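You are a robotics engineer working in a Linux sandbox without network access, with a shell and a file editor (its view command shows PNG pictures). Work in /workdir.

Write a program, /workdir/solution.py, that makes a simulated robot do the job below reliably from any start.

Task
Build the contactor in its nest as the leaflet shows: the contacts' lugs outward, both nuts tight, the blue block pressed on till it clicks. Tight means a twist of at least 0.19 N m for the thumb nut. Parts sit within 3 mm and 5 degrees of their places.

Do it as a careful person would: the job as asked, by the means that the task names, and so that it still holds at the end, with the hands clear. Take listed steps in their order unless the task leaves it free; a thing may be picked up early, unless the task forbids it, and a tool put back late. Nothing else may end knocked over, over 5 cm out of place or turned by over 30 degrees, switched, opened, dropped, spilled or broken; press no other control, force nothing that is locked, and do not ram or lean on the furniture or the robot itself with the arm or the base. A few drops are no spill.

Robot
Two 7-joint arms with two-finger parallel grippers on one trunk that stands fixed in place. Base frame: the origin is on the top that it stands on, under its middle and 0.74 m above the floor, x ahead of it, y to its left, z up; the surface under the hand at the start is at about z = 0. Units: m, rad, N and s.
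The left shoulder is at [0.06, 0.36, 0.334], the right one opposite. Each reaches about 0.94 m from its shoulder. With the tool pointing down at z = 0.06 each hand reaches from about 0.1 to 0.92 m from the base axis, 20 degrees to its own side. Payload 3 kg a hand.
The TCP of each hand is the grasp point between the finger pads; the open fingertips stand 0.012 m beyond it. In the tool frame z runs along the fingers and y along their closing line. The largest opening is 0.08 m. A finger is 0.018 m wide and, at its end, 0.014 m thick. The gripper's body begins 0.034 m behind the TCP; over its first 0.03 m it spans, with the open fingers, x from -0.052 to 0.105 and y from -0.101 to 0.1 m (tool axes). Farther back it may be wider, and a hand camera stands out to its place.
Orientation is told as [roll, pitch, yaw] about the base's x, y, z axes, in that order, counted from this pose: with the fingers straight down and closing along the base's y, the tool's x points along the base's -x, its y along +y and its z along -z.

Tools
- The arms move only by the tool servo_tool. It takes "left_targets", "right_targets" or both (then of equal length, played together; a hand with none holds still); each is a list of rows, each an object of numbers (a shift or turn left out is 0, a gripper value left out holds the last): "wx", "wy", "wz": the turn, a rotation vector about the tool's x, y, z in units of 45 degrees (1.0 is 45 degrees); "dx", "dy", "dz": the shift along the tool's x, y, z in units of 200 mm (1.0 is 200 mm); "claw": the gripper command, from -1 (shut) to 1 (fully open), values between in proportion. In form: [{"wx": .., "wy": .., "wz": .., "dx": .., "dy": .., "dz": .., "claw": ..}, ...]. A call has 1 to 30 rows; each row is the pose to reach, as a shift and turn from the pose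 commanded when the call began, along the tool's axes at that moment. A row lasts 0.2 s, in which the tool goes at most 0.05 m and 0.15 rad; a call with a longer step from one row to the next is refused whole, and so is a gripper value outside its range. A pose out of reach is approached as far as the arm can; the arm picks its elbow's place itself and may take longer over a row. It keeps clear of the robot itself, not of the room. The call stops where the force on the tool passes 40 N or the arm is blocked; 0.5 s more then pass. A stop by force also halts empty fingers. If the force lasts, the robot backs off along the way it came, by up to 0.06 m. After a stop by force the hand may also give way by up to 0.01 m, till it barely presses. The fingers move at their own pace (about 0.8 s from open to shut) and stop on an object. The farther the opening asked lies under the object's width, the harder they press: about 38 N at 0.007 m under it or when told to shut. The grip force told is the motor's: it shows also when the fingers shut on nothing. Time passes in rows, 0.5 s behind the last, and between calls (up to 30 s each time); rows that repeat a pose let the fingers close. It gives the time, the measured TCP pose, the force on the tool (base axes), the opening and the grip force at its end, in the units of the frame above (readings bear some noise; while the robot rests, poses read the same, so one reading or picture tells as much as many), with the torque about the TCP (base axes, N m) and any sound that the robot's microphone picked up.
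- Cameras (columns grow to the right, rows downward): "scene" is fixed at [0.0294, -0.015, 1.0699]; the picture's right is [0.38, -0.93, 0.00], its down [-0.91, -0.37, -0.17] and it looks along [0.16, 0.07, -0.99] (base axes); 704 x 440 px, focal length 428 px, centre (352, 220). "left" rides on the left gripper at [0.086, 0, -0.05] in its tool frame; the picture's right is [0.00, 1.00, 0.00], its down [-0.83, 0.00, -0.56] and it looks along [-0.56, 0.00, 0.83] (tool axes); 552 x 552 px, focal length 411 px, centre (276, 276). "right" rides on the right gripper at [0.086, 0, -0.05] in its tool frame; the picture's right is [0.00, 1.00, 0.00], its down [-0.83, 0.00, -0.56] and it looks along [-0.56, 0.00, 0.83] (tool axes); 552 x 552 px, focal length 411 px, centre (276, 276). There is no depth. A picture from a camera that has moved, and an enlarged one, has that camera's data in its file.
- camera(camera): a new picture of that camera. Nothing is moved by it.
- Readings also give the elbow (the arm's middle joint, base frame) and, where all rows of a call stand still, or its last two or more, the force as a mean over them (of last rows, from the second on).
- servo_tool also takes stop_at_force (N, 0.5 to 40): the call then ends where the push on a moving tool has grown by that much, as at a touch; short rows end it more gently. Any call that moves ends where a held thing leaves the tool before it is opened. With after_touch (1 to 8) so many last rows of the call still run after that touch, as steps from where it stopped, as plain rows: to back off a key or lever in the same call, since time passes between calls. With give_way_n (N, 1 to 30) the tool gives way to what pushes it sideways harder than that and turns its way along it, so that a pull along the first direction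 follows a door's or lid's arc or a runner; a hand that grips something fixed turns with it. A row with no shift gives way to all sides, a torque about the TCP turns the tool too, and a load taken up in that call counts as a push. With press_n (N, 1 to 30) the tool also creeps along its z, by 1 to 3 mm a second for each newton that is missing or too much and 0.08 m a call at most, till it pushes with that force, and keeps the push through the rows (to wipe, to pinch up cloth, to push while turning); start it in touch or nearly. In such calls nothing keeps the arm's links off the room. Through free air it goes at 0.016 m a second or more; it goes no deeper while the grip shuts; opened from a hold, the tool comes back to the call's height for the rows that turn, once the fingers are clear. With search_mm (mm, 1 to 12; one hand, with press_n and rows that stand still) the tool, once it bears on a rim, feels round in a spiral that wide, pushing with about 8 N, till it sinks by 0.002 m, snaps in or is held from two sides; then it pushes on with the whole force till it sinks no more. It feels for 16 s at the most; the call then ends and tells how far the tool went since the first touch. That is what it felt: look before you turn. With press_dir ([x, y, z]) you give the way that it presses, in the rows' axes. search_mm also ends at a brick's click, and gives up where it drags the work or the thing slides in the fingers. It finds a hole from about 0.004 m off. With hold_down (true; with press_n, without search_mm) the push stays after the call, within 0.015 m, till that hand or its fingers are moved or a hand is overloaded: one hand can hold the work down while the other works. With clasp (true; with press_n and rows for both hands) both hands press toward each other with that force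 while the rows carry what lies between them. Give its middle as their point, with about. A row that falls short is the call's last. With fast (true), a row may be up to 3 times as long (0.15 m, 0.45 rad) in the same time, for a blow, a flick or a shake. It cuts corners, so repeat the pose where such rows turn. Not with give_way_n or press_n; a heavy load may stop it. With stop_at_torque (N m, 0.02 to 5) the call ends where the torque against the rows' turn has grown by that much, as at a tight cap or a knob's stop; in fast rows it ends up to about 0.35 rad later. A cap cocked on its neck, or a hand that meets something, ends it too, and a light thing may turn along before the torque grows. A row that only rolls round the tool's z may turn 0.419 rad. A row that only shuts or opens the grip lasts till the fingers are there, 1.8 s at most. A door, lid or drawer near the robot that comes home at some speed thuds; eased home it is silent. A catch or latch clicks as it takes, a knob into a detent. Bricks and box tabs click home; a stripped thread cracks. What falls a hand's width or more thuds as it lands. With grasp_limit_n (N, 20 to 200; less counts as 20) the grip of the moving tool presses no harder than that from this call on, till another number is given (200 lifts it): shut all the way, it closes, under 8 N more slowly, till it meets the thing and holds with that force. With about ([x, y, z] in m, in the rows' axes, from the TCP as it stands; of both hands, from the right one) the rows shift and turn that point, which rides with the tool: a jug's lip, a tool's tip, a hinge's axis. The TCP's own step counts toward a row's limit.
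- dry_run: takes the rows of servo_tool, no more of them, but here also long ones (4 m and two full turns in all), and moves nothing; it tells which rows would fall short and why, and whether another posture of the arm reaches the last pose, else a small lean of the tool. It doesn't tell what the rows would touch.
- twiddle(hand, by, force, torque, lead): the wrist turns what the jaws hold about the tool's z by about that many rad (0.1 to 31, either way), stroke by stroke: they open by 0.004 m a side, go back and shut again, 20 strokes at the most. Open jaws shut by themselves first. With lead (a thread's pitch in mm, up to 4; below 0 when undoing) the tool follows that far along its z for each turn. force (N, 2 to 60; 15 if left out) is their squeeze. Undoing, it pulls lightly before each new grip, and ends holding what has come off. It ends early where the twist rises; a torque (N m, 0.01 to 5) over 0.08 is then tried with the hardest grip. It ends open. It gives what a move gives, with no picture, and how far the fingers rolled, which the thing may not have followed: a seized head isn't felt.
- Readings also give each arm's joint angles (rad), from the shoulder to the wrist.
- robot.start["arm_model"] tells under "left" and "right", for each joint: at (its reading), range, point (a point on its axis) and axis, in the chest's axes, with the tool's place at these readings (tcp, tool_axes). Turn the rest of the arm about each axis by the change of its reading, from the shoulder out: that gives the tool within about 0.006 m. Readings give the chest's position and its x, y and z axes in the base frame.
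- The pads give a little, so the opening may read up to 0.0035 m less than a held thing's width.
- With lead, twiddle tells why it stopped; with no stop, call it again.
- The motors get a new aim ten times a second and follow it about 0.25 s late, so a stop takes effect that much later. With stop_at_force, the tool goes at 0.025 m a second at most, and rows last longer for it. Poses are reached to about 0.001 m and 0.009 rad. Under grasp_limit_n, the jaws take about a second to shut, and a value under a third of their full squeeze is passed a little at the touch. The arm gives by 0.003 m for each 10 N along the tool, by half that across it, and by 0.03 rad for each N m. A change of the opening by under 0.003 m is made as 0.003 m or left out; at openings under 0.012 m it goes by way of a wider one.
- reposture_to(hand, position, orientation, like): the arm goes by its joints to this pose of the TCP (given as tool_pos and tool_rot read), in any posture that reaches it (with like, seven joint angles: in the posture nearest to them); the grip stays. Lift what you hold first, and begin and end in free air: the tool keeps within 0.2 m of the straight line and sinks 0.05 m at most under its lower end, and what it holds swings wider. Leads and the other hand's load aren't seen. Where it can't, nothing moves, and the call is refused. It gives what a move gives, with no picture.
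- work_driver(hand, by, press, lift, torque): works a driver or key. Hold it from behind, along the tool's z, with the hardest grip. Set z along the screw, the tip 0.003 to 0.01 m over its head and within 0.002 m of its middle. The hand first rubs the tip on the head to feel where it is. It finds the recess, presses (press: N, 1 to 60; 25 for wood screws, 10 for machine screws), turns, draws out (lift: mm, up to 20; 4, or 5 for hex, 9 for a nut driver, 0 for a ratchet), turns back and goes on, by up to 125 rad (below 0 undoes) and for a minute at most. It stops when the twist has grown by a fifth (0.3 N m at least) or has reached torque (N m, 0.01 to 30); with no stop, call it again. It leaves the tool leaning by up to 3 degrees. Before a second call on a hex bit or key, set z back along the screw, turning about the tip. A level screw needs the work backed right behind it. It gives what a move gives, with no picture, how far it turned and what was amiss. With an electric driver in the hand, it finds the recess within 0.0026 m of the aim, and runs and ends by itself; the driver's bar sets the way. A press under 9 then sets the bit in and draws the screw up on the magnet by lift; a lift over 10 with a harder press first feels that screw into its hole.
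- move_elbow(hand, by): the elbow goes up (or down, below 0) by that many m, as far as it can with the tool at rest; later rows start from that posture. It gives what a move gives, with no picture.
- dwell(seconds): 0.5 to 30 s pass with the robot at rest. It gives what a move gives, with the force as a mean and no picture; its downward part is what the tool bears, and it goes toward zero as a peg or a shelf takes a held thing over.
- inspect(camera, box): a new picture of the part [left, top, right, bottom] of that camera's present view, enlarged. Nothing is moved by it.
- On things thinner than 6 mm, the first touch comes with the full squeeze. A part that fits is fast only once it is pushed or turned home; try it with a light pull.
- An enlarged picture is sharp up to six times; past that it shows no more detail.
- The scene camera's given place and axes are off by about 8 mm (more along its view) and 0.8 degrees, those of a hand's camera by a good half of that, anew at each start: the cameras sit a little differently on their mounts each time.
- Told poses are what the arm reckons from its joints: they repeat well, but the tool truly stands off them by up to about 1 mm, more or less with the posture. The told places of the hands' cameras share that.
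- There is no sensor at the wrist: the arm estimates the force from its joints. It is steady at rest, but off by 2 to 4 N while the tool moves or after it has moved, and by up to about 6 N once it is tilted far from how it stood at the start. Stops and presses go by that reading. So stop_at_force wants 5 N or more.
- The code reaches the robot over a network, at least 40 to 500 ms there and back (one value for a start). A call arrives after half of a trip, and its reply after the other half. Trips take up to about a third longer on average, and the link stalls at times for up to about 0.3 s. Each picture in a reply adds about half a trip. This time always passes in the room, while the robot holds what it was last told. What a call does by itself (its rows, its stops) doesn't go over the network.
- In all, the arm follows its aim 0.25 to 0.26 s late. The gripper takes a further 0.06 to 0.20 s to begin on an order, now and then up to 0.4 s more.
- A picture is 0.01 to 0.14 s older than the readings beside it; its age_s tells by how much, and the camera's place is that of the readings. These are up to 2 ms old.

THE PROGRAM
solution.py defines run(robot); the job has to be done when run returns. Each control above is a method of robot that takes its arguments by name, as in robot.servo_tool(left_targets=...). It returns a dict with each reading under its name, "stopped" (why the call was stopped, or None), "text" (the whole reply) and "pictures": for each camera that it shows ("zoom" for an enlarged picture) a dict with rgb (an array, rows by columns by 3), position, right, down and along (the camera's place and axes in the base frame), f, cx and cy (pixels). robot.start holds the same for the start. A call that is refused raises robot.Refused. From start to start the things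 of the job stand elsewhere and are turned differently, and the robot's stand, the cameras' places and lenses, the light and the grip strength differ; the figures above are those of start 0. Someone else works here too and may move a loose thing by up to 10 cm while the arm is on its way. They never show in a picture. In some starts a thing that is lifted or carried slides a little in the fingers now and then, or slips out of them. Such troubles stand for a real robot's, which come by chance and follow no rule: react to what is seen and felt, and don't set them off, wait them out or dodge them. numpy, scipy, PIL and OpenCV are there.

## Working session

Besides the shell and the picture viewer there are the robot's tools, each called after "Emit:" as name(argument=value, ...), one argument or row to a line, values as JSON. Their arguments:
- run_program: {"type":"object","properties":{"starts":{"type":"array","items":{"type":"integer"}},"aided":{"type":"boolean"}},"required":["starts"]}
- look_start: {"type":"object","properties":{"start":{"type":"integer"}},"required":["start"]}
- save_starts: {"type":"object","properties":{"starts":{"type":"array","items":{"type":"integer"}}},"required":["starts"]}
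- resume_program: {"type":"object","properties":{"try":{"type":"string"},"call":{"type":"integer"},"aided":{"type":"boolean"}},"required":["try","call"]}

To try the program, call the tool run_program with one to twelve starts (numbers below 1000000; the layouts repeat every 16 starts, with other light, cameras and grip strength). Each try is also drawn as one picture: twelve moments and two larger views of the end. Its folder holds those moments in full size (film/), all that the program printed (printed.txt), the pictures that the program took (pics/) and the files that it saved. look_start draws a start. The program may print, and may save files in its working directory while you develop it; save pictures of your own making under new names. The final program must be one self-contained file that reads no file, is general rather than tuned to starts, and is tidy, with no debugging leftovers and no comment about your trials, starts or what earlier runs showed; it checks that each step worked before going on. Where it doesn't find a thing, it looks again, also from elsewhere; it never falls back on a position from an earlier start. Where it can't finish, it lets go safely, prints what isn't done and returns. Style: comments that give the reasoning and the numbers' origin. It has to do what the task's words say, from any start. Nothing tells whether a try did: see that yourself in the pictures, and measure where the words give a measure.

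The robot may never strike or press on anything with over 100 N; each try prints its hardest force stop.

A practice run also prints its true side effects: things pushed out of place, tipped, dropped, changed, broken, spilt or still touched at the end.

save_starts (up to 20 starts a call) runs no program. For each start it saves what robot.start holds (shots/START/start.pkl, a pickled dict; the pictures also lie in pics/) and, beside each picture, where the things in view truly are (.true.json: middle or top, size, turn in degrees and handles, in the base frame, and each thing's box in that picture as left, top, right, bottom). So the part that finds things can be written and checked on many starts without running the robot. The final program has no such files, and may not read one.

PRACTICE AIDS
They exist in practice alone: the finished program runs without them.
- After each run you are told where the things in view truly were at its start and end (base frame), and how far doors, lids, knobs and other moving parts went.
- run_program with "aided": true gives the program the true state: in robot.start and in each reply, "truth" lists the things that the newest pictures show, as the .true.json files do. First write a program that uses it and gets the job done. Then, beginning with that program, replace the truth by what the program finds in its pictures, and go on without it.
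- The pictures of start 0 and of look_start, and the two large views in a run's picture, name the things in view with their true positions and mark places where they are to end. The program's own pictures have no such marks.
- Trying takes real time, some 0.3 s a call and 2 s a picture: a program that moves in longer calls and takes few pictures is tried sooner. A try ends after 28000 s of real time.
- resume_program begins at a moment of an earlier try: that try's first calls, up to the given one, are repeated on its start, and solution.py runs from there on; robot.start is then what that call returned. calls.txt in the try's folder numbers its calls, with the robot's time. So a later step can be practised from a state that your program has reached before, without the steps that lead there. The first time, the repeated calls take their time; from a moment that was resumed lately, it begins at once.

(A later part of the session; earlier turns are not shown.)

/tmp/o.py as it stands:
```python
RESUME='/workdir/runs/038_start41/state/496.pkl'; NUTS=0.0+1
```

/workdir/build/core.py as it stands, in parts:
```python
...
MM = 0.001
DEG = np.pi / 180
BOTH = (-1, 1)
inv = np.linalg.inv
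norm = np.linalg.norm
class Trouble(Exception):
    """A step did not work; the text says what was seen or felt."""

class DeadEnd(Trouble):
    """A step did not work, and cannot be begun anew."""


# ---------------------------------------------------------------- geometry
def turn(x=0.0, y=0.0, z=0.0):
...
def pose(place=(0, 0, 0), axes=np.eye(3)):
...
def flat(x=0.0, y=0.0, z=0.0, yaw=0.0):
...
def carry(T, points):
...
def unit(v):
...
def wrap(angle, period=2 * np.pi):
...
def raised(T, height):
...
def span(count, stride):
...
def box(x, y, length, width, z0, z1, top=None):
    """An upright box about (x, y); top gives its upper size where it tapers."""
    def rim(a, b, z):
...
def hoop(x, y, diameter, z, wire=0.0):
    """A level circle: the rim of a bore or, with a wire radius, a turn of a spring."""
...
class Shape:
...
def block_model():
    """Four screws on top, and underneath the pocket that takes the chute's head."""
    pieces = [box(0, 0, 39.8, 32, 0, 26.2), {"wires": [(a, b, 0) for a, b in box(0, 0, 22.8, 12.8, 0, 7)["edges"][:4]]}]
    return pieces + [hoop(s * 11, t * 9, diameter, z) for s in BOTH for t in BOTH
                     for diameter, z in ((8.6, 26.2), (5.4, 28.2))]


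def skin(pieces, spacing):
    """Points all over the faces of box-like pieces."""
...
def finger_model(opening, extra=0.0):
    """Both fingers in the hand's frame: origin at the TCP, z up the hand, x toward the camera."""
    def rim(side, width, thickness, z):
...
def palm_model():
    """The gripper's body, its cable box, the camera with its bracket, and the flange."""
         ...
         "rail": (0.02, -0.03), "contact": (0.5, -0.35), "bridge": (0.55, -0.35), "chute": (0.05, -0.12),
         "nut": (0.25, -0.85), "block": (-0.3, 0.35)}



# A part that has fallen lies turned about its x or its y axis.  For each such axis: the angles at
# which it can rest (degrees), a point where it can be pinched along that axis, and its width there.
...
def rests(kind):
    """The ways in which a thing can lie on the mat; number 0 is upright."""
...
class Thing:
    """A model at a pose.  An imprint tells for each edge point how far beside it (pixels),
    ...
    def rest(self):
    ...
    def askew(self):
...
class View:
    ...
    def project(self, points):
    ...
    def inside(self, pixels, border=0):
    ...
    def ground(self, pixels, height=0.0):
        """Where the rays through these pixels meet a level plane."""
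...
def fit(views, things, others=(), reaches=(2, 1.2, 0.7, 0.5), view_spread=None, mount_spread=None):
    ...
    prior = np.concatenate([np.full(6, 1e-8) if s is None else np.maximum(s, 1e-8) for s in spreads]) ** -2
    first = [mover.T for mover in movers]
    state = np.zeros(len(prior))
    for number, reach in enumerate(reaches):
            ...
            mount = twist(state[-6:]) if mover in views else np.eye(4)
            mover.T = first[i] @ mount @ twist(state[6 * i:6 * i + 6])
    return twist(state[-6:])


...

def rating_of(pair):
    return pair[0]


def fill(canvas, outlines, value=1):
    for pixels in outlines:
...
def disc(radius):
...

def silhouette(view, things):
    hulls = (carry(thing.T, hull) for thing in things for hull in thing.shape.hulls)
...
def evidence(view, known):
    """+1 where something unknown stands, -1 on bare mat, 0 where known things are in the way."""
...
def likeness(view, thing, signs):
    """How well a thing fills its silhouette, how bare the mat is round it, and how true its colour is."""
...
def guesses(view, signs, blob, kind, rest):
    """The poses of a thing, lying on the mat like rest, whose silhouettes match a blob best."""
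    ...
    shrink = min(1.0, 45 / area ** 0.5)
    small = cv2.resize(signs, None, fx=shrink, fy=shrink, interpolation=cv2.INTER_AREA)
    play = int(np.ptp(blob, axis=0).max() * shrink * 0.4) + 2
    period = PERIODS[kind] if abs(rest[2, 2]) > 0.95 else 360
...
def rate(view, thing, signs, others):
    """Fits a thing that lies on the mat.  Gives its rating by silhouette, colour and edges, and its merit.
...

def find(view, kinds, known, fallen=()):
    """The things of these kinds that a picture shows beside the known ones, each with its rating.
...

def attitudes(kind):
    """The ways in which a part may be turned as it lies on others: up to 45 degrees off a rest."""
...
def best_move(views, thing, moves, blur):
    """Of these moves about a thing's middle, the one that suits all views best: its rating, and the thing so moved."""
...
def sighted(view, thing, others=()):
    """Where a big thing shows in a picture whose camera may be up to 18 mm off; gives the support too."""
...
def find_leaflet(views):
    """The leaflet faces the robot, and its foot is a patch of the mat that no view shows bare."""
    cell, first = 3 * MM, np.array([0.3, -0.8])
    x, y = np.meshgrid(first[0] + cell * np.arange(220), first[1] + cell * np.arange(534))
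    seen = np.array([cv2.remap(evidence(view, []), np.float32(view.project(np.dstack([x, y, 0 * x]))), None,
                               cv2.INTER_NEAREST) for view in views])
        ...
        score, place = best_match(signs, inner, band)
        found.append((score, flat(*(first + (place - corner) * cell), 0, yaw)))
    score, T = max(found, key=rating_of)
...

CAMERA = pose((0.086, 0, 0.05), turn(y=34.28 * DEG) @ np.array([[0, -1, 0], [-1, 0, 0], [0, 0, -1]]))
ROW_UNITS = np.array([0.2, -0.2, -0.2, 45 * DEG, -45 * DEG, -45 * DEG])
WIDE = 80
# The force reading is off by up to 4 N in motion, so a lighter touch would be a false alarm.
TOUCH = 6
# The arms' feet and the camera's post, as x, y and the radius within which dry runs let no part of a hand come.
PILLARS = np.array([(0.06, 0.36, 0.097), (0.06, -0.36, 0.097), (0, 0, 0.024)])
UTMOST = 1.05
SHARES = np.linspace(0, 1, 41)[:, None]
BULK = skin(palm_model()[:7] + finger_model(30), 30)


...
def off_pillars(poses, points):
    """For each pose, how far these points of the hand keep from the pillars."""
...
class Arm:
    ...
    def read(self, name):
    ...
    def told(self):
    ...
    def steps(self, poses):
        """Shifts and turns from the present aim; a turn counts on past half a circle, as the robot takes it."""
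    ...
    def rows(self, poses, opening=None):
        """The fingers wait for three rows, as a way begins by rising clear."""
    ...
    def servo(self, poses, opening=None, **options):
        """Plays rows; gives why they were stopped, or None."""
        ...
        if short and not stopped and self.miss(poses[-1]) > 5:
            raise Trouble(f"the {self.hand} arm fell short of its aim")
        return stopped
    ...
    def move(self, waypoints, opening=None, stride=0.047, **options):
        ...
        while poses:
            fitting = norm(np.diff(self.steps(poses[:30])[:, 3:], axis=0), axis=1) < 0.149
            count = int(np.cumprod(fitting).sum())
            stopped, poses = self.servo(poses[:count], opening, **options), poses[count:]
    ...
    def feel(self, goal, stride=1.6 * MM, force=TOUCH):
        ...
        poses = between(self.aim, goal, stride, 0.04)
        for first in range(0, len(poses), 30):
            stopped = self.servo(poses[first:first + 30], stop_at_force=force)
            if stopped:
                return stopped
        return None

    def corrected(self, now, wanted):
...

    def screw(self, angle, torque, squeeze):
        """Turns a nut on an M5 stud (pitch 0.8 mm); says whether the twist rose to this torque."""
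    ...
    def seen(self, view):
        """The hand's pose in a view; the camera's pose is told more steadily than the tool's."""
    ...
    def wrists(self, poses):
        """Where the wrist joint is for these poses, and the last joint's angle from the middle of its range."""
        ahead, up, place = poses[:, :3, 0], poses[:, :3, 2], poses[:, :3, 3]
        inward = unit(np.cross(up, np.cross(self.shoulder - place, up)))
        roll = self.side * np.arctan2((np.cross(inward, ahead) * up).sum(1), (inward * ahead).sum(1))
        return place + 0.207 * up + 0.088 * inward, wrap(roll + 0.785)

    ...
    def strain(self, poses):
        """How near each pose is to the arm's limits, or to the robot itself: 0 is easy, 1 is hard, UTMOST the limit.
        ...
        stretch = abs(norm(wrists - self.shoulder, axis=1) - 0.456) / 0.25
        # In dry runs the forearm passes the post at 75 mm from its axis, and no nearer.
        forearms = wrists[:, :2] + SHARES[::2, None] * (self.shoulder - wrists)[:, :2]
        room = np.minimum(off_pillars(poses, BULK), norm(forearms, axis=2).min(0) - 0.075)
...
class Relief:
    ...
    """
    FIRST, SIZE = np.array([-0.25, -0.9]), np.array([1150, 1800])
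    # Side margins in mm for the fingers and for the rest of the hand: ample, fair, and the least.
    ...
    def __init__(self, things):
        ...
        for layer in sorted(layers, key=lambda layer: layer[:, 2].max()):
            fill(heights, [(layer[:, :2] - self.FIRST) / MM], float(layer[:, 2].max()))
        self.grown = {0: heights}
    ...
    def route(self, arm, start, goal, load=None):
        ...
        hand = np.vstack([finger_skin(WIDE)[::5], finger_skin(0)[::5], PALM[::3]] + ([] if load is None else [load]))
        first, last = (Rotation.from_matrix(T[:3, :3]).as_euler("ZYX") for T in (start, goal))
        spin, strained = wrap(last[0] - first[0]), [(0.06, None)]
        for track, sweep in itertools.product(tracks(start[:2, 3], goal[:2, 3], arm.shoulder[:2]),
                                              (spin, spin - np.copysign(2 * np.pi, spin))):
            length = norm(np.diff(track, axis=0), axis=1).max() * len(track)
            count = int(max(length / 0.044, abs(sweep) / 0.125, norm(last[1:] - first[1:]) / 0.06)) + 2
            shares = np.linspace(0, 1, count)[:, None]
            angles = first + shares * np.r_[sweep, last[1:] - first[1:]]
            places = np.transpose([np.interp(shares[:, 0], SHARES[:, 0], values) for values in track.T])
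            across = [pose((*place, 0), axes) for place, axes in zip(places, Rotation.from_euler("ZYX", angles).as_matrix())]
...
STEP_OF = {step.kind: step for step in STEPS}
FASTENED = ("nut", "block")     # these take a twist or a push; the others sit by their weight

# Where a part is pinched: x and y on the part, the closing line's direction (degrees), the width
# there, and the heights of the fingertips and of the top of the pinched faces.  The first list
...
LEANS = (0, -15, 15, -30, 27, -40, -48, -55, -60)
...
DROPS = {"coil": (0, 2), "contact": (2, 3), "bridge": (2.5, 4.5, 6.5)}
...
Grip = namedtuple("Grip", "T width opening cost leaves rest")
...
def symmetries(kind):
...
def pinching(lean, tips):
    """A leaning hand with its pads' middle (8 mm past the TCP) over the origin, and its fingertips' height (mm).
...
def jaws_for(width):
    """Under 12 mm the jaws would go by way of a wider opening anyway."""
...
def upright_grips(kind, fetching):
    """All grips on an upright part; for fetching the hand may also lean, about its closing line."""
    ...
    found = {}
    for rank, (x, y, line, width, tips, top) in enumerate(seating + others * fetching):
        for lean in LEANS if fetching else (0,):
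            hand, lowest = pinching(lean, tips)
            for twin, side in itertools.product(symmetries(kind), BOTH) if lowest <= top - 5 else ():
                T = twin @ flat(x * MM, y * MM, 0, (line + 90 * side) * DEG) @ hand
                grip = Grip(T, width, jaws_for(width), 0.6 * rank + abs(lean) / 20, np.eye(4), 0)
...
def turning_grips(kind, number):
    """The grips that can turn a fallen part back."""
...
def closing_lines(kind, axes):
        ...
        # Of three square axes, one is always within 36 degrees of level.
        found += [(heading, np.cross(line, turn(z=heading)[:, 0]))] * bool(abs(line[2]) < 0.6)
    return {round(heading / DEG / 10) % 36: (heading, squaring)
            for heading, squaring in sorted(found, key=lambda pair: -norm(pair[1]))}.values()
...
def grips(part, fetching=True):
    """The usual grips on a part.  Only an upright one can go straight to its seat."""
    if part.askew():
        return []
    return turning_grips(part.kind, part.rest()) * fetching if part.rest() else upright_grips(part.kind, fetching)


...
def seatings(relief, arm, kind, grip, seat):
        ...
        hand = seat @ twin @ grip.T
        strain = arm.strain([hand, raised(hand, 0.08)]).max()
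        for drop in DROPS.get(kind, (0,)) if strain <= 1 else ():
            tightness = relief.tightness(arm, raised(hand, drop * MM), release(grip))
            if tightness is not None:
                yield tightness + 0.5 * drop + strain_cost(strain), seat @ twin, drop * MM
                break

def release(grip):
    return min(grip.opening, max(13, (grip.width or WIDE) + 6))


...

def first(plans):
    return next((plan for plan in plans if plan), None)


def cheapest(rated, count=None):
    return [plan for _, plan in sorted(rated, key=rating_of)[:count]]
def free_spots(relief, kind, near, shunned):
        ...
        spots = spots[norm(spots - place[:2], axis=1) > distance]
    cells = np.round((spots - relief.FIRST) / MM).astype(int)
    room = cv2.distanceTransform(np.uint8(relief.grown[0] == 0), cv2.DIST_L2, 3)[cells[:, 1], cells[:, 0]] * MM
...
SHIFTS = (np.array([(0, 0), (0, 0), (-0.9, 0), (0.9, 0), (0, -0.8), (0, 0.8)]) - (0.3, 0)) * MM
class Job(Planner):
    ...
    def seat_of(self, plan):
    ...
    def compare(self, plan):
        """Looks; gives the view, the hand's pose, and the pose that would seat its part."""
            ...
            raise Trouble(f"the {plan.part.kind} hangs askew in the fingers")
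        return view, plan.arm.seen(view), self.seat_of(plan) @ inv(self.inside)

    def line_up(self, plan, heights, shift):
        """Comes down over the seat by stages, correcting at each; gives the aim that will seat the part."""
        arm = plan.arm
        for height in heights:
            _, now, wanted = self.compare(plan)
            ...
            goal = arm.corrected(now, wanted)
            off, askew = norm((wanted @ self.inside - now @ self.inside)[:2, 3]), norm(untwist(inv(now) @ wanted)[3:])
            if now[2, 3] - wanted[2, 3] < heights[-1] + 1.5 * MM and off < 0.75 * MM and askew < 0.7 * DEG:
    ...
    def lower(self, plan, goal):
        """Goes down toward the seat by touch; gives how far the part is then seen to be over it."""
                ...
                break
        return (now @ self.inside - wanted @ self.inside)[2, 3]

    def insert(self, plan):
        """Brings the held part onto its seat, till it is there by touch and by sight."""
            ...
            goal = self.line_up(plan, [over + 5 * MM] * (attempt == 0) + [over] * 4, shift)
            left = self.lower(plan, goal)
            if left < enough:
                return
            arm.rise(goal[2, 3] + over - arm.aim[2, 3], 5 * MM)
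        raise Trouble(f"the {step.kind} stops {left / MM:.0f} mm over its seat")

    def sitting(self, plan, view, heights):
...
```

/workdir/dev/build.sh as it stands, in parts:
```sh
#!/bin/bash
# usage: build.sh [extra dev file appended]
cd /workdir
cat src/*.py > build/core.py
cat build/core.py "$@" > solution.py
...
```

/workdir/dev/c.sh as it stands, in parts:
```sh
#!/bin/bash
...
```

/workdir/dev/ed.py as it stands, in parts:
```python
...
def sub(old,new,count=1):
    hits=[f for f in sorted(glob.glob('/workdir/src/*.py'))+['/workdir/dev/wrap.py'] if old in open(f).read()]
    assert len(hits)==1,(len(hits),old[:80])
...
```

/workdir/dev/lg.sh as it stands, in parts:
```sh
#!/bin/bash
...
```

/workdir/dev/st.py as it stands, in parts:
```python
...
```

```bash
cd /workdir && cat dev/ed.py && python3 - <<'E'
import sys; sys.path.insert(0,'/workdir/dev')
from ed import *
sub('''    def screw(self, angle, torque, squeeze):''','''    def grope(self):
        """Feels round for the way on, with a light push, where a held part bears on a rim."""
        self.servo([self.aim] * 3, press_n=8, search_mm=2)
        self.aim = self.told()

    def screw(self, angle, torque, squeeze):''')
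sub('''FASTENED = ("nut", "block")     # these take a twist or a push; the others sit by their weight
''','''FASTENED = ("nut", "block")     # these take a twist or a push; the others sit by their weight
SNUG = ("chute", "nut")         # these have less play on the long studs than the hand's finest step
''')
sub('''        return view, plan.arm.seen(view), self.seat_of(plan) @ inv(self.inside)
''','''        return view, plan.arm.seen(view), self.seat_of(plan) @ inv(self.inside)

    def offset(self, now, wanted):
        """How far the held part is off its seat, for a pair of hand poses from compare."""
        return ((now - wanted) @ self.inside)[:3, 3]
''')
sub('''norm((wanted @ self.inside - now @ self.inside)[:2, 3]), norm''','''norm(self.offset(now, wanted)[:2]), norm''')
sub('''        return (now @ self.inside - wanted @ self.inside)[2, 3]
''','''        return self.offset(now, wanted)[2]
''')
sub('''            left = self.lower(plan, goal)
            if left < enough:
''','''            left = self.lower(plan, goal)
            if left >= enough and step.kind in SNUG:
                arm.grope()
                left = self.offset(*self.compare(plan)[1:])[2]
            if left < enough:
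''')
E
cat >> dev/wrap.py <<'E'
hook(Arm, 'grope', lambda a, r: LOG('   GROPE', a.reply['time'], str(a.reply['stopped'])[20:90], a.read('wrist_force'), {k: v for k, v in a.reply.items() if 'since' in k or 'touch' in k}))
E
cat > dev/opt_srch.py <<'E'

DEV['resume']=RESUME
DEV['stop']=lambda j: sum(p.kind=='nut' for p in j.placed)>=2
SHIFTS[0] = OFF
E
echo "RESUME='/workdir/runs/038_start41/state/496.pkl'; OFF=(0.0016,0.0009)" > /tmp/o.py; dev/build.sh dev/wrap.py /tmp/o.py dev/opt_srch.py
```

```text
import glob
def sub(old,new,count=1):
    hits=[f for f in sorted(glob.glob('/workdir/src/*.py'))+['/workdir/dev/wrap.py'] if old in open(f).read()]
    assert len(hits)==1,(len(hits),old[:80])
    s=open(hits[0]).read(); assert count==0 or s.count(old)==count,(s.count(old),old[:80])
    open(hits[0],'w').write(s.replace(old,new))
def block(start,end,new):
    "replaces from start up to (not including) end"
    hits=[f for f in sorted(glob.glob('/workdir/src/*.py'))+['/workdir/dev/wrap.py'] if start in open(f).read()]
    assert len(hits)==1,(len(hits),start)
    s=open(hits[0]).read(); assert s.count(start)==1,start; i=s.index(start); j=s.index(end,i+len(start)) if end else len(s)
    open(hits[0],'w').write(s[:i]+new+s[j:])
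2420 solution.py
```

Emit:
resume_program(
  try="038_start41",
  call=496,
)

```text
start 41: the program ran to its end; ended at 1177 s after 102 calls; force stops 0; side effects: none; picture: runs/040_start41/film.png
truly, at the start (base frame, m): magnet coil middle [0.457, -0.114, 0.014], turned -99.0 degrees; return spring middle [0.362, -0.184, 0.007], turned 97.0 degrees; contact carrier middle [0.259, 0.202, 0.02], turned -38.0 degrees; contact bridge middle [0.34, 0.059, 0.006], turned -120.0 degrees; contact bridge middle [0.305, -0.23, 0.006], turned -115.0 degrees; contact bridge middle [0.211, -0.243, 0.006], turned 21.0 degrees; terminal rail middle [0.138, 0.201, 0.011], turned 87.0 degrees; fixed contact middle [0.127, -0.032, 0.01], turned 90.0 degrees; fixed contact middle [0.172, 0.051, 0.01], turned 178.0 degrees; terminal rail middle [0.335, 0.329, 0.011], turned 19.0 degrees; fixed contact middle [0.356, -0.297, 0.01], turned -168.0 degrees; fixed contact middle [0.173, -0.113, 0.01], turned 16.0 degrees; fixed contact middle [0.416, 0.0, 0.01], turned -81.0 degrees; arc chute middle [0.421, 0.185, 0.02], turned -13.0 degrees; thumb nut middle [0.13, -0.144, 0.007], turned 175.0 degrees; thumb nut middle [0.248, -0.322, 0.007], turned 82.0 degrees
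truly, at the end (base frame, m): contact bridge middle [0.3, -0.08, 0.089], turned -90.0 degrees; contact bridge middle [0.301, -0.02, 0.089], turned -90.0 degrees; contact bridge middle [0.301, -0.05, 0.089], turned 89.0 degrees; terminal rail middle [0.27, -0.05, 0.077], turned 90.0 degrees; fixed contact middle [0.331, -0.08, 0.085], turned 90.0 degrees; fixed contact middle [0.332, -0.02, 0.085], turned 88.0 degrees; fixed contact middle [0.332, -0.05, 0.085], turned 90.0 degrees; terminal rail middle [0.33, -0.05, 0.077], turned 90.0 degrees; fixed contact middle [0.269, -0.08, 0.086], turned -91.0 degrees; fixed contact middle [0.27, -0.02, 0.086], turned -91.0 degrees; fixed contact middle [0.269, -0.05, 0.086], turned -91.0 degrees; arc chute middle [0.3, -0.05, 0.095], turned -90.0 degrees; thumb nut middle [0.3, 0.008, 0.115], turned 112.0 degrees; thumb nut middle [0.3, -0.108, 0.115], turned 38.0 degrees; auxiliary block middle [0.348, -0.427, 0.013], turned -165.0 degrees; magnet frame middle [0.3, -0.05, 0.063], turned -90.0 degrees
```

```bash
cd /workdir && W=200 dev/lg.sh 040_start41 'checkpoint\|screw\|twiddle' | grep -v "^ *[0-9]* held" | head -90
```

```text
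 1 PICK chute left (423,185,0) 167d w 49.9 hand (423,185,34) 167d -> (0,0,76) 0d drop 0.0 rest 0 0
 8 took -0.2 0.1 0.8 0.2 -0.2 -0.1 z 0.5 sup 0.91 open 49.5 pic 4
 12 off -0.4 -0.5 59.6 0.2 0.2 -0.2 frame sup 0.81 F [-0.1, 1.7, 0.1]
 14 off 1.8 1.1 51.2 0.2 0.1 -0.2 frame sup 0.78 F [0.1, 0.9, 0.1]
 16 off 1.7 1.0 46.8 0.2 0.1 -0.3 frame sup 0.80 F [-0.1, 0.2, 0.1]
 17 [touch 11]
 18 off 1.1 1.0 33.0 0.2 0.1 -0.2 frame sup 0.75 F [0.0, 0.4, 1.8]
 18 left 33.0
 19 [servo_tool stopped: stopped in row 3 (left hand): it sank and bears again, or is held from two sides; the comm]
 19 GROPE 674.3 ft hand): it sank and bears again, or is held from two sides; the comm [-0.2, 0.9, 2.3] {'the left tool went since the first touch': [0.0009, -0.0007, -0.0323]}
 20 off 0.3 0.2 0.5 -0.0 -0.0 -0.3 frame sup 0.79 F [-0.2, 0.9, 2.3]
 23 SITS chute 0.2 0.2 0.8 0.1 -0.0 -0.3 sup 0.91 0.91 0.49 0.49 0.45 pic 10
 24 PICK nut left (249,-323,0) -0d w 24.4 hand (249,-323,18) 20d -> (-58,0,108) -80d drop 0.0 rest 0 0
 32 took -0.6 0.1 1.0 -0.0 0.2 -0.0 z 0.5 sup 0.98 open 23.8 pic 12
 37 off 0.7 -1.0 27.0 -0.3 0.0 0.3 frame sup 0.70 F [0.0, -0.3, 2.0]
 39 off 0.6 0.7 19.0 0.4 0.1 -0.3 frame sup 0.79 F [-0.4, 0.4, 1.5]
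 41 off 1.1 1.5 14.8 -0.3 -0.0 0.3 frame sup 0.80 F [0.1, 0.4, 0.8]
 42 [touch 3]
 43 off 1.3 1.6 11.3 -0.3 0.1 0.3 frame sup 0.81 F [-0.7, 0.2, 1.6]
 43 left 11.3
 44 [servo_tool stopped: stopped in row 3 (left hand): it sank and bears again, or is held from two sides; the comm]
 44 GROPE 704.7 ft hand): it sank and bears again, or is held from two sides; the comm [-0.5, -0.2, 2.4] {'the left tool went since the first touch': [-0.0016, -0.0014, -0.0071]}
 45 off -0.6 -0.1 4.7 -0.2 0.0 -0.2 frame sup 0.81 F [-0.5, -0.2, 2.4]
 47 SITS nut -0.5 -1.2 4.3 -0.7 0.2 0.0 sup 0.30 0.31 0.83 0.87 0.87 0.89 0.63 pic 18
 50 SITS nut 0.1 -0.7 1.8 -0.4 -0.2 -0.0 sup 0.88 0.94 0.95 0.93 0.28 0.23 0.22 pic 19
 53 SITS nut 0.3 0.7 1.3 0.1 -0.3 0.0 sup 0.92 0.98 0.98 0.88 0.26 0.27 0.20 pic 20
 56 SITS nut 0.6 -0.4 0.8 -0.2 -0.1 0.0 sup 0.93 0.98 0.93 0.37 0.28 0.27 0.20 pic 21
 61 SITS nut -0.1 -0.2 0.2 0.0 0.7 -0.0 sup 0.96 0.82 0.23 0.35 0.34 pic 22
 62 PICK nut left (131,-145,0) -0d w 24.4 hand (131,-145,18) 20d -> (58,0,108) -80d drop 0.0 rest 0 0
 70 took -0.4 0.1 -0.5 0.2 -0.1 -0.0 z 0.6 sup 0.93 open 23.8 pic 24
 75 off 1.5 -2.3 24.7 0.1 -0.1 0.0 frame sup 0.71 F [0.1, 0.0, 1.1]
 77 off 0.7 2.1 19.4 0.1 -0.2 0.1 frame sup 0.80 F [-0.1, 0.7, 0.8]
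 79 off 1.3 1.5 14.6 0.2 -0.2 0.1 frame sup 0.80 F [-0.2, 0.8, 1.2]
 80 [touch 4]
 81 off 1.6 1.0 11.4 0.2 -0.1 0.1 frame sup 0.80 F [-0.6, 0.5, 1.9]
 81 left 11.4
 82 [servo_tool stopped: stopped in row 3 (left hand): it sank and bears again, or is held from two sides; the comm]
 82 GROPE 953.9 ft hand): it sank and bears again, or is held from two sides; the comm [0.4, -0.1, 2.4] {'the left tool went since the first touch': [-0.0008, -0.0006, -0.007]}
 83 off -0.7 -0.2 4.8 0.5 -0.0 -7.8 frame sup 0.78 F [0.4, -0.1, 2.4]
 85 SITS nut 0.5 0.4 5.8 0.3 -0.4 -0.0 sup 0.27 0.26 0.29 0.78 0.89 0.93 0.99 pic 30
 88 SITS nut 0.0 -0.1 3.1 0.1 -0.0 -0.0 sup 0.36 0.74 0.78 0.85 0.84 0.81 0.26 pic 31
 91 SITS nut 0.1 -0.3 1.2 -0.2 -0.1 -0.0 sup 0.83 0.90 0.90 0.83 0.25 0.22 0.20 pic 32
 94 SITS nut 0.1 0.6 0.8 0.3 -0.2 -0.0 sup 0.92 0.93 0.92 0.31 0.31 0.28 0.24 pic 33
 97 SITS nut -0.6 0.2 0.2 0.2 0.5 -0.0 sup 0.93 0.91 0.93 0.29 0.28 0.24 0.21 pic 34
 102 SITS nut -0.2 0.2 0.3 -0.3 0.7 -0.0 sup 0.91 0.87 0.25 0.36 0.38 pic 35
 102 END real 710 cpu 15
```

```bash
cd /workdir && dev/build.sh && awk 'length>120{print FILENAME": "FNR": "length}' src/*.py | wc -l && awk 'length>120{print FILENAME":"FNR":"length": "$0}' src/*.py | cut -c5- ; python3 -m pyflakes solution.py 2>&1 | head; python3 -m pycodestyle --version
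```

```text
2302 solution.py
31
30_vision.py:104:122:         keep = np.flatnonzero(self.inside(self.project(points), 4) & (thing.imprint is None or thing.imprint[:, 1] > 0.7))
30_vision.py:201:121:     """The share of a thing's visible edges that the picture bears out: some 0.8 at the true pose, 0.3 at a false one."""
40_finding.py:133:124:             rated = [(*rate(view, thing, signs, known), thing) for thing in things if likeness(view, thing, signs)[2] > 0.3]
40_finding.py:149:125:         yield from ((tilt @ flat(yaw=angle * DEG) @ rest.T)[:3, :3] for angle in range(0, period or 1, 15) for tilt in tilts)
40_finding.py:168:125:     image = cv2.resize(np.float32(np.dstack([view.grain, colour])), None, fx=shrink, fy=shrink, interpolation=cv2.INTER_AREA)
40_finding.py:227:123:             rough.append(best_move(views, thing, np.array([pose(depth * MM * ray) for depth in span(16, 2.5)]), size / 40))
40_finding.py:266:127:     sightings = [(view, view.project(carry(T, corners))) for view in views for sure, T in [sighted(view, stand)] if sure > 0.4]
40_finding.py:274:127:         return np.concatenate([values] + [(view.project(carry(view.T @ inv(view.T @ mount) @ T, corners)) - pixels).ravel() / 2
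50_arm.py:71:125:         rows = [dict(zip(("dx", "dy", "dz", "wx", "wy", "wz"), step.tolist())) for step in self.steps(poses)[1:] / ROW_UNITS]
50_arm.py:111:123:         """Where the robot itself is in the way of a goal: the goal moved away from it, by the least drift that will do."""
50_arm.py:114:123:         goals = [flat(*drift * MM * away) @ goal for drift in (0, *drifts)] * bool(off_pillars(goal[None], BULK)[0] < 0.08)
50_arm.py:204:122:         return np.array([wrists + a * across + b * upward for a in span(2, 0.04) for b in (0, 0.06, 0.12)]) - (0, 0, 0.07)
60_room.py:82:125:             across = [pose((*place, 0), axes) for place, axes in zip(places, Rotation.from_euler("ZYX", angles).as_matrix())]
70_plan.py:27:123:     "carrier": ([(0, 0, 90, 17.8, 16, 28)], [(0, 0, 0, 73.8, 16, 28), (30, 0, 90, 17.8, 16, 28), (30, 0, 0, 5, 31.5, 38)]),
70_plan.py:101:123:             found += [Grip(twin @ T, rest.width, jaws_for(rest.width), 0, leaves @ inv(twin), rest.back) for twin in twins]
70_plan.py:121:122:     """The middle and the width (mm) of those points that lie between the pads, so far from their middle line and tips."""
80_bench.py:77:122:             if arm.strain([T])[0] < 1 and relief.tightness(arm, T, WIDE) == 0 and self.travel(arm, T, WIDE, None, relief):
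80_bench.py:132:126:             views = [self.look_from(arm, (viewpoint(middle + shift * outward, inward + arm.side * roll * DEG, distance + more)
80_bench.py:159:124:         for part in [part for part in self.loose if view.inside(view.project(part.corners())).all() and not part.propped()]:
80_bench.py:193:122:         """Where a falling part may have been caught, the nearest first: at the loose parts, round the frame and on it."""
80_bench.py:262:126:             sighting = best_fit(view, plainest, poses, play, [thing for thing in everything if thing is not plainest], 0.7)[1]
90_job.py:20:125:             yield cost + 0.3 * abs(wrap(yaw_of(target @ plan.grip.T) - yaw)), number, plan._replace(target=target, drop=None)
90_job.py:42:121:         built = [Thing(earlier.kind, seat) for earlier in STEPS[:STEPS.index(step)] for seat in self.open_seats(earlier)]
90_job.py:61:123:         return over and arm.can([*thinned(there), plan.part.T @ grip.T, hover(plan), *thinned(over), plan.target @ grip.T],
90_job.py:76:124:         return self.choose((pair for arm in self.arms for part in parts for pair in direct_plans(relief, arm, part, seats)),
90_job.py:94:122:                         (picks(without, arm, ahead.T, grips(ahead)) if rest else direct_plans(later, arm, ahead, seats))),
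90_job.py:172:121:         """Brings the open fingers round a part, after a look.  Gives False where it is not as the plan took it to be."""
90_job.py:323:121:             if rocks and support(view, self.base_of(plan), [*self.assembly, Thing(step.kind, now @ self.inside)]) < 0.45:
90_job.py:463:122:         for plan in cheapest((cost, plan) for cost, _, plan in itertools.islice(set_downs(relief, self.plan, spots), 60)):
90_job.py:499:122:                 or first(self.fetch_plan(part, grips) for part in self.loose if not self.placed and self.hemmed_in(part)))
90_job.py:557:121:         print(f"Not finished: {trouble}.  Not built in:", ", ".join(f"{n} x {kind}" for kind, n in job.wanted().items()))
python3.13: No module named pyflakes
python3.13: No module named pycodestyle
```

```bash
cd /workdir && dev/c.sh 038_start60 "fell short" 8 14; grep -h "Setback" runs/03[2-8]_*/dev.log | sed 's/^ *[0-9]* >> //; s/[0-9.]\+/N/g' | cut -c1-110 | sort | uniq -c | sort -rn; cat dev/t_stress.py
```

```text
 514 left 2.8
 517 SITS bridge 0.6 -0.6 0.2 0.1 1.3 -0.6 sup 0.67 0.46 0.43 0.41 0.47 pic 155
 518 [dry] row 7, 8 (row 7: the arm would meet the robot's body; short by 0.012 m and 0.0 rad; no clear po
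 520 [dry] row 18 (row 18: joint 4 at its end (1 is at the shoulder); short by 0.028 m and 0.0 rad; anothe
 521 [dry] row 16, 17, 18, 19 (row 16: the arm would meet the robot's body; short by 0.001 m and 0.07 rad;
 522 PICK bridge right (8,-87,0) 167d w 0.0 hand (7,-93,17) -83d -> MAT (200,-100,0) -120d drop None rest 0 0
 537 [reach] ar as the arm can: row 16 (row 16: joint 4 at its end (1 is at the shoulder); short by 0.029 m and 0.0 rad)
 537 >> Setback: the right arm fell short of its aim
 537 RECOVER at (205,-102,70) -10d gripping True
 542 held 0.0 -0.0 0.0 0.0 0.0 -0.0 sup 0.11 open 15.1 pic 158
 547 gone bridge (220,-60,0) 180d pic 159
 547 new bridge (218,-61,0) 20d rest 0 pic 159
 549 short -2.2 2.4 -1.3 -0.3 -0.1 -0.1 at (416,-345,620) -170d [-0.778, -0.616, 0.478, 1.806, 0.288, 1.888, -0.466]
 550 short -3.3 2.2 -2.0 -0.3 -0.3 0.2 at (403,-382,678) -180d [-0.866, -0.531, 0.452, 1.587, 0.253, 2.035, -0.36]
 551 short -3.3 2.1 -2.0 -0.4 -0.3 0.2 at (403,-382,678) -180d [-0.866, -0.532, 0.452, 1.587, 0.253, 2.035, -0.36]
 553 PICK bridge right (218,-61,0) 20d w 45.8 hand (218,-61,17) -160d -> (30,0,83) 0d drop 0.0025 rest 0 0
 563 took -0.7 0.1 -1.0 0.1 0.1 -0.6 z -0.2 sup 0.83 open 45.4 pic 162
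 567 held -0.7 0.1 -1.0 0.1 0.0 -0.7 sup 0.79 open 45.4 pic 163
 567 off -0.4 -0.6 24.0 0.5 -0.1 0.1  0.82 F [-1.0, 0.8, -0.4]
 569 held -0.6 0.1 -1.0 0.1 0.0 -0.7 sup 0.80 open 45.4 pic 164
 569 off 1.4 0.1 18.6 0.0 0.1 0.1  0.85 F [0.4, 0.9, -0.5]

     17 Setback: test throw
     12 Setback: the left arm stopped on its way: stopped in row N (left hand): the held thing left the tool; the comm
      8 Setback: no spring can be taken from where it lies
      8 Setback: no contact can be taken from where it lies
      7 Setback: no coil can be taken from where it lies
      7 Setback: no carrier can be taken from where it lies
      6 Setback: the right arm stopped on its way: stopped in row N (right hand): the held thing left the tool; the co
      6 Setback: no bridge can be taken from where it lies
      4 Setback: the right arm stopped on its way: it fell short
      2 Setback: the left arm stopped on its way: it fell short
      2 Setback: the fingers closed to N mm on the bridge
      2 Setback: the chute stops N mm over its seat
      1 Setback: the spring stops N mm over its seat
      1 Setback: the spring has turned in the fingers
      1 Setback: the right arm fell short of its aim
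      1 Setback: the nut stops N mm over its seat
      1 Setback: the fingers met something over the rail
      1 Setback: the fingers met something over the contact
      1 Setback: the carrier is not to be seen in the fingers
exec(open('/workdir/dev/st.py').read())
import re
Arm.can=lambda a,p: a.strain(p).max()<0.985
Bench.clear_for=lambda s,a:None
rng=np.random.default_rng(int(sys.argv[1])); picksl=[]
for f in glob.glob('/workdir/runs/03[02]*/dev.log'):
    last=None
    for l in open(f):
        if 'checkpoint' in l: last=int(l.split()[0])
        m=re.search(r'PICK (\w+) \w+ \((-?\d+),(-?\d+),',l)
        if m: picksl.append((f.split('/')[3],last,m[1],np.array([int(m[2]),int(m[3])])*MM))
n=bad=0; t0=time.time(); rough=0
while time.time()-t0<float(sys.argv[2]):
    run,call,kind,xy=picksl[rng.integers(len(picksl))]
    j=state(run,call); ps=[p for p in j.loose if p.kind==kind]
    if not ps: continue
    part=min(ps,key=lambda p:norm(p.T[:2,3]-xy)); rest=0 if rng.random()<0.4 else rng.integers(1,len(rests(kind)))
    part.T=flat(*(part.T[:2,3]+rng.normal(0,0.035,2)),0,rng.uniform(0,7))@rests(kind)[rest].T
    if Relief(j.besides(part)).under(carry(part.T,part.shape.points),1).max()>0 or (norm(part.corners()[:,None,:2]-PILLARS[:,:2],axis=2)-PILLARS[:,2]+0.015).min()<0: continue
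    for a in j.arms: a.aim=a.home; a.parked=False
    t=time.time(); p=j.seating_plan([part]) or j.freeing_plan([part]); n+=1; rough+=bool(p and p.grip.cost>=6)
    if not p: bad+=1; print(run,call,kind,rest,pp(part.T),'foot %.0f'%((norm(part.middle()[:2]-PILLARS[:,:2],axis=1)).min()*1e3),'leaf %.0f'%(abs((inv(j.leaflet.T)@part.T)[1,3])*1e3-90),'frame %.0f'%(norm(part.T[:2,3]-j.frame.T[:2,3])*1e3),len(j.placed),'%.0fs'%(time.time()-t),flush=True)
print(n,'cases',bad,'no plan',rough,'rough')
```

```bash
cd /workdir && python3 - <<'E'
import sys; sys.path.insert(0,'/workdir/dev')
from ed import *
# ---- geometry
sub('''class DeadEnd(Trouble):
    """A step did not work, and cannot be begun anew."""

''','''class OutOfReach(Trouble):
    """An arm has stopped short of its aim, in free air."""


class DeadEnd(Trouble):
    """A step did not work, and cannot be begun anew."""


# A picture that shows next to nothing may also make a fit break down; that is one more reason to look again.
SETBACKS = (Trouble, ValueError, cv2.error)


def rating_of(pair):
    return pair[0]


def first(choices):
    """The first choice that is not None; the later ones are not worked out."""
    return next(filter(None, choices), None)

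''')
sub('''def rating_of(pair):
    return pair[0]


def fill(''','''def fill(''')
sub('''def first(plans):
    return next((plan for plan in plans if plan), None)


''','')
# ---- models
sub('''"block": (-0.3, 0.35)}



''','''"block": (-0.3, 0.35)}

''')
sub('''    pieces = [box(0, 0, 39.8, 32, 0, 26.2), {"wires": [(a, b, 0) for a, b in box(0, 0, 22.8, 12.8, 0, 7)["edges"][:4]]}]
    return pieces + [hoop(s * 11, t * 9, diameter, z) for s in BOTH for t in BOTH
                     for diameter, z in ((8.6, 26.2), (5.4, 28.2))]
''','''    pocket = {"wires": [(a, b, 0) for a, b in box(0, 0, 22.8, 12.8, 0, 7)["edges"][:4]]}
    screws = [hoop(s * 11, t * 9, diameter, z) for s in BOTH for t in BOTH
              for diameter, z in ((8.6, 26.2), (5.4, 28.2))]
    return [box(0, 0, 39.8, 32, 0, 26.2), pocket, *screws]
''')
# ---- vision
sub('''        keep = np.flatnonzero(self.inside(self.project(points), 4) & (thing.imprint is None or thing.imprint[:, 1] > 0.7))
''','''        clear = thing.imprint is None or thing.imprint[:, 1] > 0.7
        keep = np.flatnonzero(self.inside(self.project(points), 4) & clear)
''')
sub('''    """The share of a thing's visible edges that the picture bears out: some 0.8 at the true pose, 0.3 at a false one."""''',
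'''    """The share of a thing's visible edges that the picture bears out.

    It is some 0.8 at the true pose and 0.3 at a false one, so the bars for it lie between these.
    """''')
sub('''    first = [mover.T for mover in movers]
''','''    origins = [mover.T for mover in movers]
''')
sub('mover.T = first[i] @ mount','mover.T = origins[i] @ mount')
# ---- finding
block('''def find(view, kinds, known, fallen=()):''','''def attitudes(kind):''','''def identify(view, signs, blob, choice, known):
    """The thing that explains a blob best, out of a choice of kinds and rests, with its rating."""
    # From too far off nothing can be told; a part shows at least 150 square mm, and the stand under 70000.
    scale = MM * view.scale(view.ground(blob.mean(0))) if len(blob) >= 100 else 0
    if scale <= 0.6 or not 150 < len(blob) / scale ** 2 < 70000:
        return 0, None
    things = (Thing(kind, T) for kind, rest in choice for T in guesses(view, signs, blob, kind, rest))
    rated = [(*rate(view, thing, signs, known), thing) for thing in things if likeness(view, thing, signs)[2] > 0.3]
    rating, merit, best = max(rated, key=rating_of, default=(0, 0, None))
    # Which way up it lies is decided by merit, among the rests that rate nearly as well.
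    rivals = [(more, thing) for less, more, thing in rated
              if less > 0.8 * rating and thing.kind == best.kind and thing.rest() != best.rest()]
    return rating, max([(merit, best), *rivals], key=rating_of)[1]


def find(view, kinds, known, fallen=()):
    """The things of these kinds that a picture shows beside the known ones, each with its rating.

    Kinds named in fallen may lie any way up.
    """
    signs, found = evidence(view, known), []
    count, labels = cv2.connectedComponents(cv2.morphologyEx(np.uint8(signs > 0), cv2.MORPH_OPEN, disc(2)))
    choice = [(kind, rest.T) for kind in kinds for rest in rests(kind)[:None if kind in fallen else 1]]
    for label in range(1, count):
        for _ in range(3):      # things that overlap in the picture make one blob
            rating, best = identify(view, signs, np.argwhere((labels == label) & (signs > 0))[:, ::-1], choice, known)
            if rating < 0.3:
                break
            found.append((rating, best))
            signs = evidence(view, [*known, *(thing for _, thing in found)])
    return found


''')
sub('''        yield from ((tilt @ flat(yaw=angle * DEG) @ rest.T)[:3, :3] for angle in range(0, period or 1, 15) for tilt in tilts)
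''','''        for angle, tilt in itertools.product(range(0, period or 1, 15), tilts):
            yield (tilt @ flat(yaw=angle * DEG) @ rest.T)[:3, :3]
''')
sub('''    image = cv2.resize(np.float32(np.dstack([view.grain, colour])), None, fx=shrink, fy=shrink, interpolation=cv2.INTER_AREA)
''','''    image = shrunk(np.float32(np.dstack([view.grain, colour])), shrink)
''')
sub('''    small = cv2.resize(signs, None, fx=shrink, fy=shrink, interpolation=cv2.INTER_AREA)
''','''    small = shrunk(signs, shrink)
''')
sub('''def silhouette(view, things):''','''def shrunk(image, factor):
    return cv2.resize(image, None, fx=factor, fy=factor, interpolation=cv2.INTER_AREA)


def silhouette(view, things):''')
sub('''            rough.append(best_move(views, thing, np.array([pose(depth * MM * ray) for depth in span(16, 2.5)]), size / 40))
''','''            moves = np.array([pose(depth * MM * ray) for depth in span(16, 2.5)])
            rough.append(best_move(views, thing, moves, size / 40))
''')
sub('''    sightings = [(view, view.project(carry(T, corners))) for view in views for sure, T in [sighted(view, stand)] if sure > 0.4]
    if len(sightings) < 2:
''','''    sightings = []
    for view in views:
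        sureness, T = sighted(view, stand)
        if sureness > 0.4:
            sightings.append((view, view.project(carry(T, corners))))
    if len(sightings) < 2:
''')
sub('''        return np.concatenate([values] + [(view.project(carry(view.T @ inv(view.T @ mount) @ T, corners)) - pixels).ravel() / 2
                                          for view, pixels in sightings])
''','''        gaps = [view.project(carry(view.T @ inv(view.T @ mount) @ T, corners)) - pixels for view, pixels in sightings]
        return np.r_[values, np.ravel(gaps) / 2]        # a sighting is good to about two pixels
''')
sub('''    cell, first = 3 * MM, np.array([0.3, -0.8])
    x, y = np.meshgrid(first[0] + cell * np.arange(220), first[1] + cell * np.arange(534))
''','''    cell, origin = 3 * MM, np.array([0.3, -0.8])
    x, y = np.meshgrid(origin[0] + cell * np.arange(220), origin[1] + cell * np.arange(534))
''')
sub('flat(*(first + (place - corner) * cell), 0, yaw)','flat(*(origin + (place - corner) * cell), 0, yaw)')
# ---- arm
sub('''# The arms' feet and the camera's post, as x, y and the radius within which dry runs let no part of a hand come.
PILLARS = np.array([(0.06, 0.36, 0.097), (0.06, -0.36, 0.097), (0, 0, 0.024)])
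UTMOST = 1.05
SHARES = np.linspace(0, 1, 41)[:, None]
BULK = skin(palm_model()[:7] + finger_model(30), 30)
''','''# The arms' feet and the camera's post, as x, y and the radius within which the robot lets no part of a hand come.
PILLARS = np.array([(0.06, 0.36, 0.097), (0.06, -0.36, 0.097), (0, 0, 0.024)])
UTMOST = 1.05                                           # the strain past which a pose is not worth a dry run
SHARES = np.linspace(0, 1, 41)[:, None]                 # the stages of a way, from its start to its end
BULK = skin(palm_model()[:7] + finger_model(30), 30)    # a few points all over the hand
''')
sub('''ROW_UNITS = np.array([0.2, -0.2, -0.2, 45 * DEG, -45 * DEG, -45 * DEG])
WIDE = 80
''','''ROW_NAMES = ("dx", "dy", "dz", "wx", "wy", "wz")
ROW_UNITS = np.array([0.2, -0.2, -0.2, 45 * DEG, -45 * DEG, -45 * DEG])
WIDE = 80       # the jaws' largest opening; all openings are in mm
''')
sub('''CAMERA = pose(''','''# The camera's pose on the hand, as the robot's description gives it.
CAMERA = pose(''')
sub('''        rows = [dict(zip(("dx", "dy", "dz", "wx", "wy", "wz"), step.tolist())) for step in self.steps(poses)[1:] / ROW_UNITS]
        for row in rows[min(3, len(rows) - 1):] if opening is not None else ():
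            row["claw"] = float(np.clip(2 * opening / WIDE - 1, -1, 1))
''','''        rows = [dict(zip(ROW_NAMES, step.tolist())) for step in self.steps(poses)[1:] / ROW_UNITS]
        if opening is not None:
            for row in rows[min(3, len(rows) - 1):]:
                row["claw"] = float(np.clip(2 * opening / WIDE - 1, -1, 1))
''')
sub('''raise Trouble(f"the {self.hand} arm fell short of its aim")''','''raise OutOfReach(f"the {self.hand} arm fell short of its aim")''')
sub('''            fitting = norm(np.diff(self.steps(poses[:30])[:, 3:], axis=0), axis=1) < 0.149
''','''            # A call takes 30 rows; far from its first pose their turns grow, and one over 0.15 rad is refused.
            fitting = norm(np.diff(self.steps(poses[:30])[:, 3:], axis=0), axis=1) < 0.149
''')
sub('''        """Where the robot itself is in the way of a goal: the goal moved away from it, by the least drift that will do."""
        place = goal[:2, 3]
        away = unit(place - min(PILLARS[:, :2], key=lambda pillar: norm(place - pillar)))
        goals = [flat(*drift * MM * away) @ goal for drift in (0, *drifts)] * bool(off_pillars(goal[None], BULK)[0] < 0.08)
''','''        """Where the robot itself is in the way of a goal, moves it away by the least of these drifts that will do."""
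        if off_pillars(goal[None], BULK)[0] >= 0.08:
            return goal
        place = goal[:2, 3]
        away = unit(place - min(PILLARS[:, :2], key=lambda pillar: norm(place - pillar)))
        goals = (flat(*drift * MM * away) @ goal for drift in (0, *drifts))
''')
sub('''        for first in range(0, len(poses), 30):
            stopped = self.servo(poses[first:first + 30], stop_at_force=force)
            if stopped:
                return stopped
        return None
''','''        return first(self.servo(poses[i:i + 30], stop_at_force=force) for i in range(0, len(poses), 30))
''')
sub('''        return np.array([wrists + a * across + b * upward for a in span(2, 0.04) for b in (0, 0.06, 0.12)]) - (0, 0, 0.07)
''','''        middles = np.array([wrists + a * across + b * upward for a in span(2, 0.04) for b in (0, 0.06, 0.12)])
        return middles - (0, 0, 0.07)
''')
sub('''        # In dry runs the forearm passes the post at 75 mm from its axis, and no nearer.
''','''        # The robot keeps a forearm 75 mm from the post's axis.
''')
sub('''        """Where the wrist joint is for these poses, and the last joint's angle from the middle of its range."""
''','''        """Where the wrist joint is for these poses, and the last joint's angle from the middle of its range.

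        By the arm's model the joint is 0.207 m up the hand and 0.088 m to its side.
        """
''')
# ---- room
sub('''        first, last = (Rotation.from_matrix(T[:3, :3]).as_euler("ZYX") for T in (start, goal))
        spin, strained = wrap(last[0] - first[0]), [(0.06, None)]
''','''        before, after = (Rotation.from_matrix(T[:3, :3]).as_euler("ZYX") for T in (start, goal))
        spin, lean = wrap(after[0] - before[0]), after[1:] - before[1:]
        strained = [(0.06, None)]       # where no way is easy, the least strained one is left to a dry run
''')
sub('''norm(last[1:] - first[1:]) / 0.06)) + 2
            shares = np.linspace(0, 1, count)[:, None]
            angles = first + shares * np.r_[sweep, last[1:] - first[1:]]
''','''norm(lean) / 0.06)) + 2
            shares = np.linspace(0, 1, count)[:, None]
            turns = Rotation.from_euler("ZYX", before + shares * np.r_[sweep, lean]).as_matrix()
''')
sub('''zip(places, Rotation.from_euler("ZYX", angles).as_matrix())]''','''zip(places, turns)]''')
sub('''    FIRST, SIZE = np''','''    ORIGIN, SIZE = np''')
sub('self.FIRST','self.ORIGIN',0)
sub('relief.FIRST','relief.ORIGIN')
# ---- plan
sub('''[(0, 0, 0, 73.8, 16, 28), (30, 0, 90, 17.8, 16, 28), (30, 0, 0, 5, 31.5, 38)]),''','''\n                [(0, 0, 0, 73.8, 16, 28), (30, 0, 90, 17.8, 16, 28), (30, 0, 0, 5, 31.5, 38)]),''')
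sub('''17.8, 16, 28)], \n''','''17.8, 16, 28)],\n''')
sub('''            found += [Grip(twin @ T, rest.width, jaws_for(rest.width), 0, leaves @ inv(twin), rest.back) for twin in twins]
''','''            found += [Grip(twin @ T, rest.width, jaws_for(rest.width), 0, leaves @ inv(twin), rest.back)
                      for twin in twins]
''')
sub('''    """The middle and the width (mm) of those points that lie between the pads, so far from their middle line and tips."""
''','''    """The middle and the width of those points that lie between the pads, all in mm.

    They count within half of the pads' middle line, and from depth behind the tips.
    """
''')
sub('''    for rank, (x, y, line, width, tips, top) in enumerate(seating + others * fetching):
        for lean in LEANS if fetching else (0,):
            hand, lowest = pinching(lean, tips)
            for twin, side in itertools.product(symmetries(kind), BOTH) if lowest <= top - 5 else ():
''','''    for rank, (x, y, line, width, tips, top) in enumerate(seating + others if fetching else seating):
        for lean in LEANS if fetching else (0,):
            hand, lowest = pinching(lean, tips)
            if lowest > top - 5:        # the pads would have too little to hold on to
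                continue
            for twin, side in itertools.product(symmetries(kind), BOTH):
''')
sub('''        found += [(heading, np.cross(line, turn(z=heading)[:, 0]))] * bool(abs(line[2]) < 0.6)
''','''        if abs(line[2]) < 0.6:
            found.append((heading, np.cross(line, turn(z=heading)[:, 0])))
''')
sub('''    if part.askew():
        return []
    return turning_grips(part.kind, part.rest()) * fetching if part.rest() else upright_grips(part.kind, fetching)
''','''    if part.askew() or part.rest() and not fetching:
        return []
    return turning_grips(part.kind, part.rest()) if part.rest() else upright_grips(part.kind, fetching)
''')
sub('''        strain = arm.strain([hand, raised(hand, 0.08)]).max()
        for drop in DROPS.get(kind, (0,)) if strain <= 1 else ():
''','''        strain = arm.strain([hand, raised(hand, 0.08)]).max()
        if strain > 1:
            continue
        for drop in DROPS.get(kind, (0,)):
''')
sub('''def release(grip):
''','''def release(grip):
    """The opening that frees a part: 3 mm a side, so as to keep off its neighbours."""
''')
E
grep -n "first" src/*.py | grep -v '"""\|#' | cut -c1-150
```

```text
src/10_geometry.py:7:leaflet or the frame, or too far off) are first fetched to a free spot.
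src/10_geometry.py:48:def first(choices):
src/50_arm.py:129:        return first(self.servo(poses[i:i + 30], stop_at_force=force) for i in range(0, len(poses), 30))
src/90_job.py:119:        return first(fetch(other) for arm, grip, blockers in cheapest(rated, 40)
src/90_job.py:124:        return first(planner(part, choice) for choice in (grips, all_grips)
src/90_job.py:499:                or first(self.fetch_plan(part, grips) for part in self.loose if not self.placed and self.hemmed_in(part)))
```

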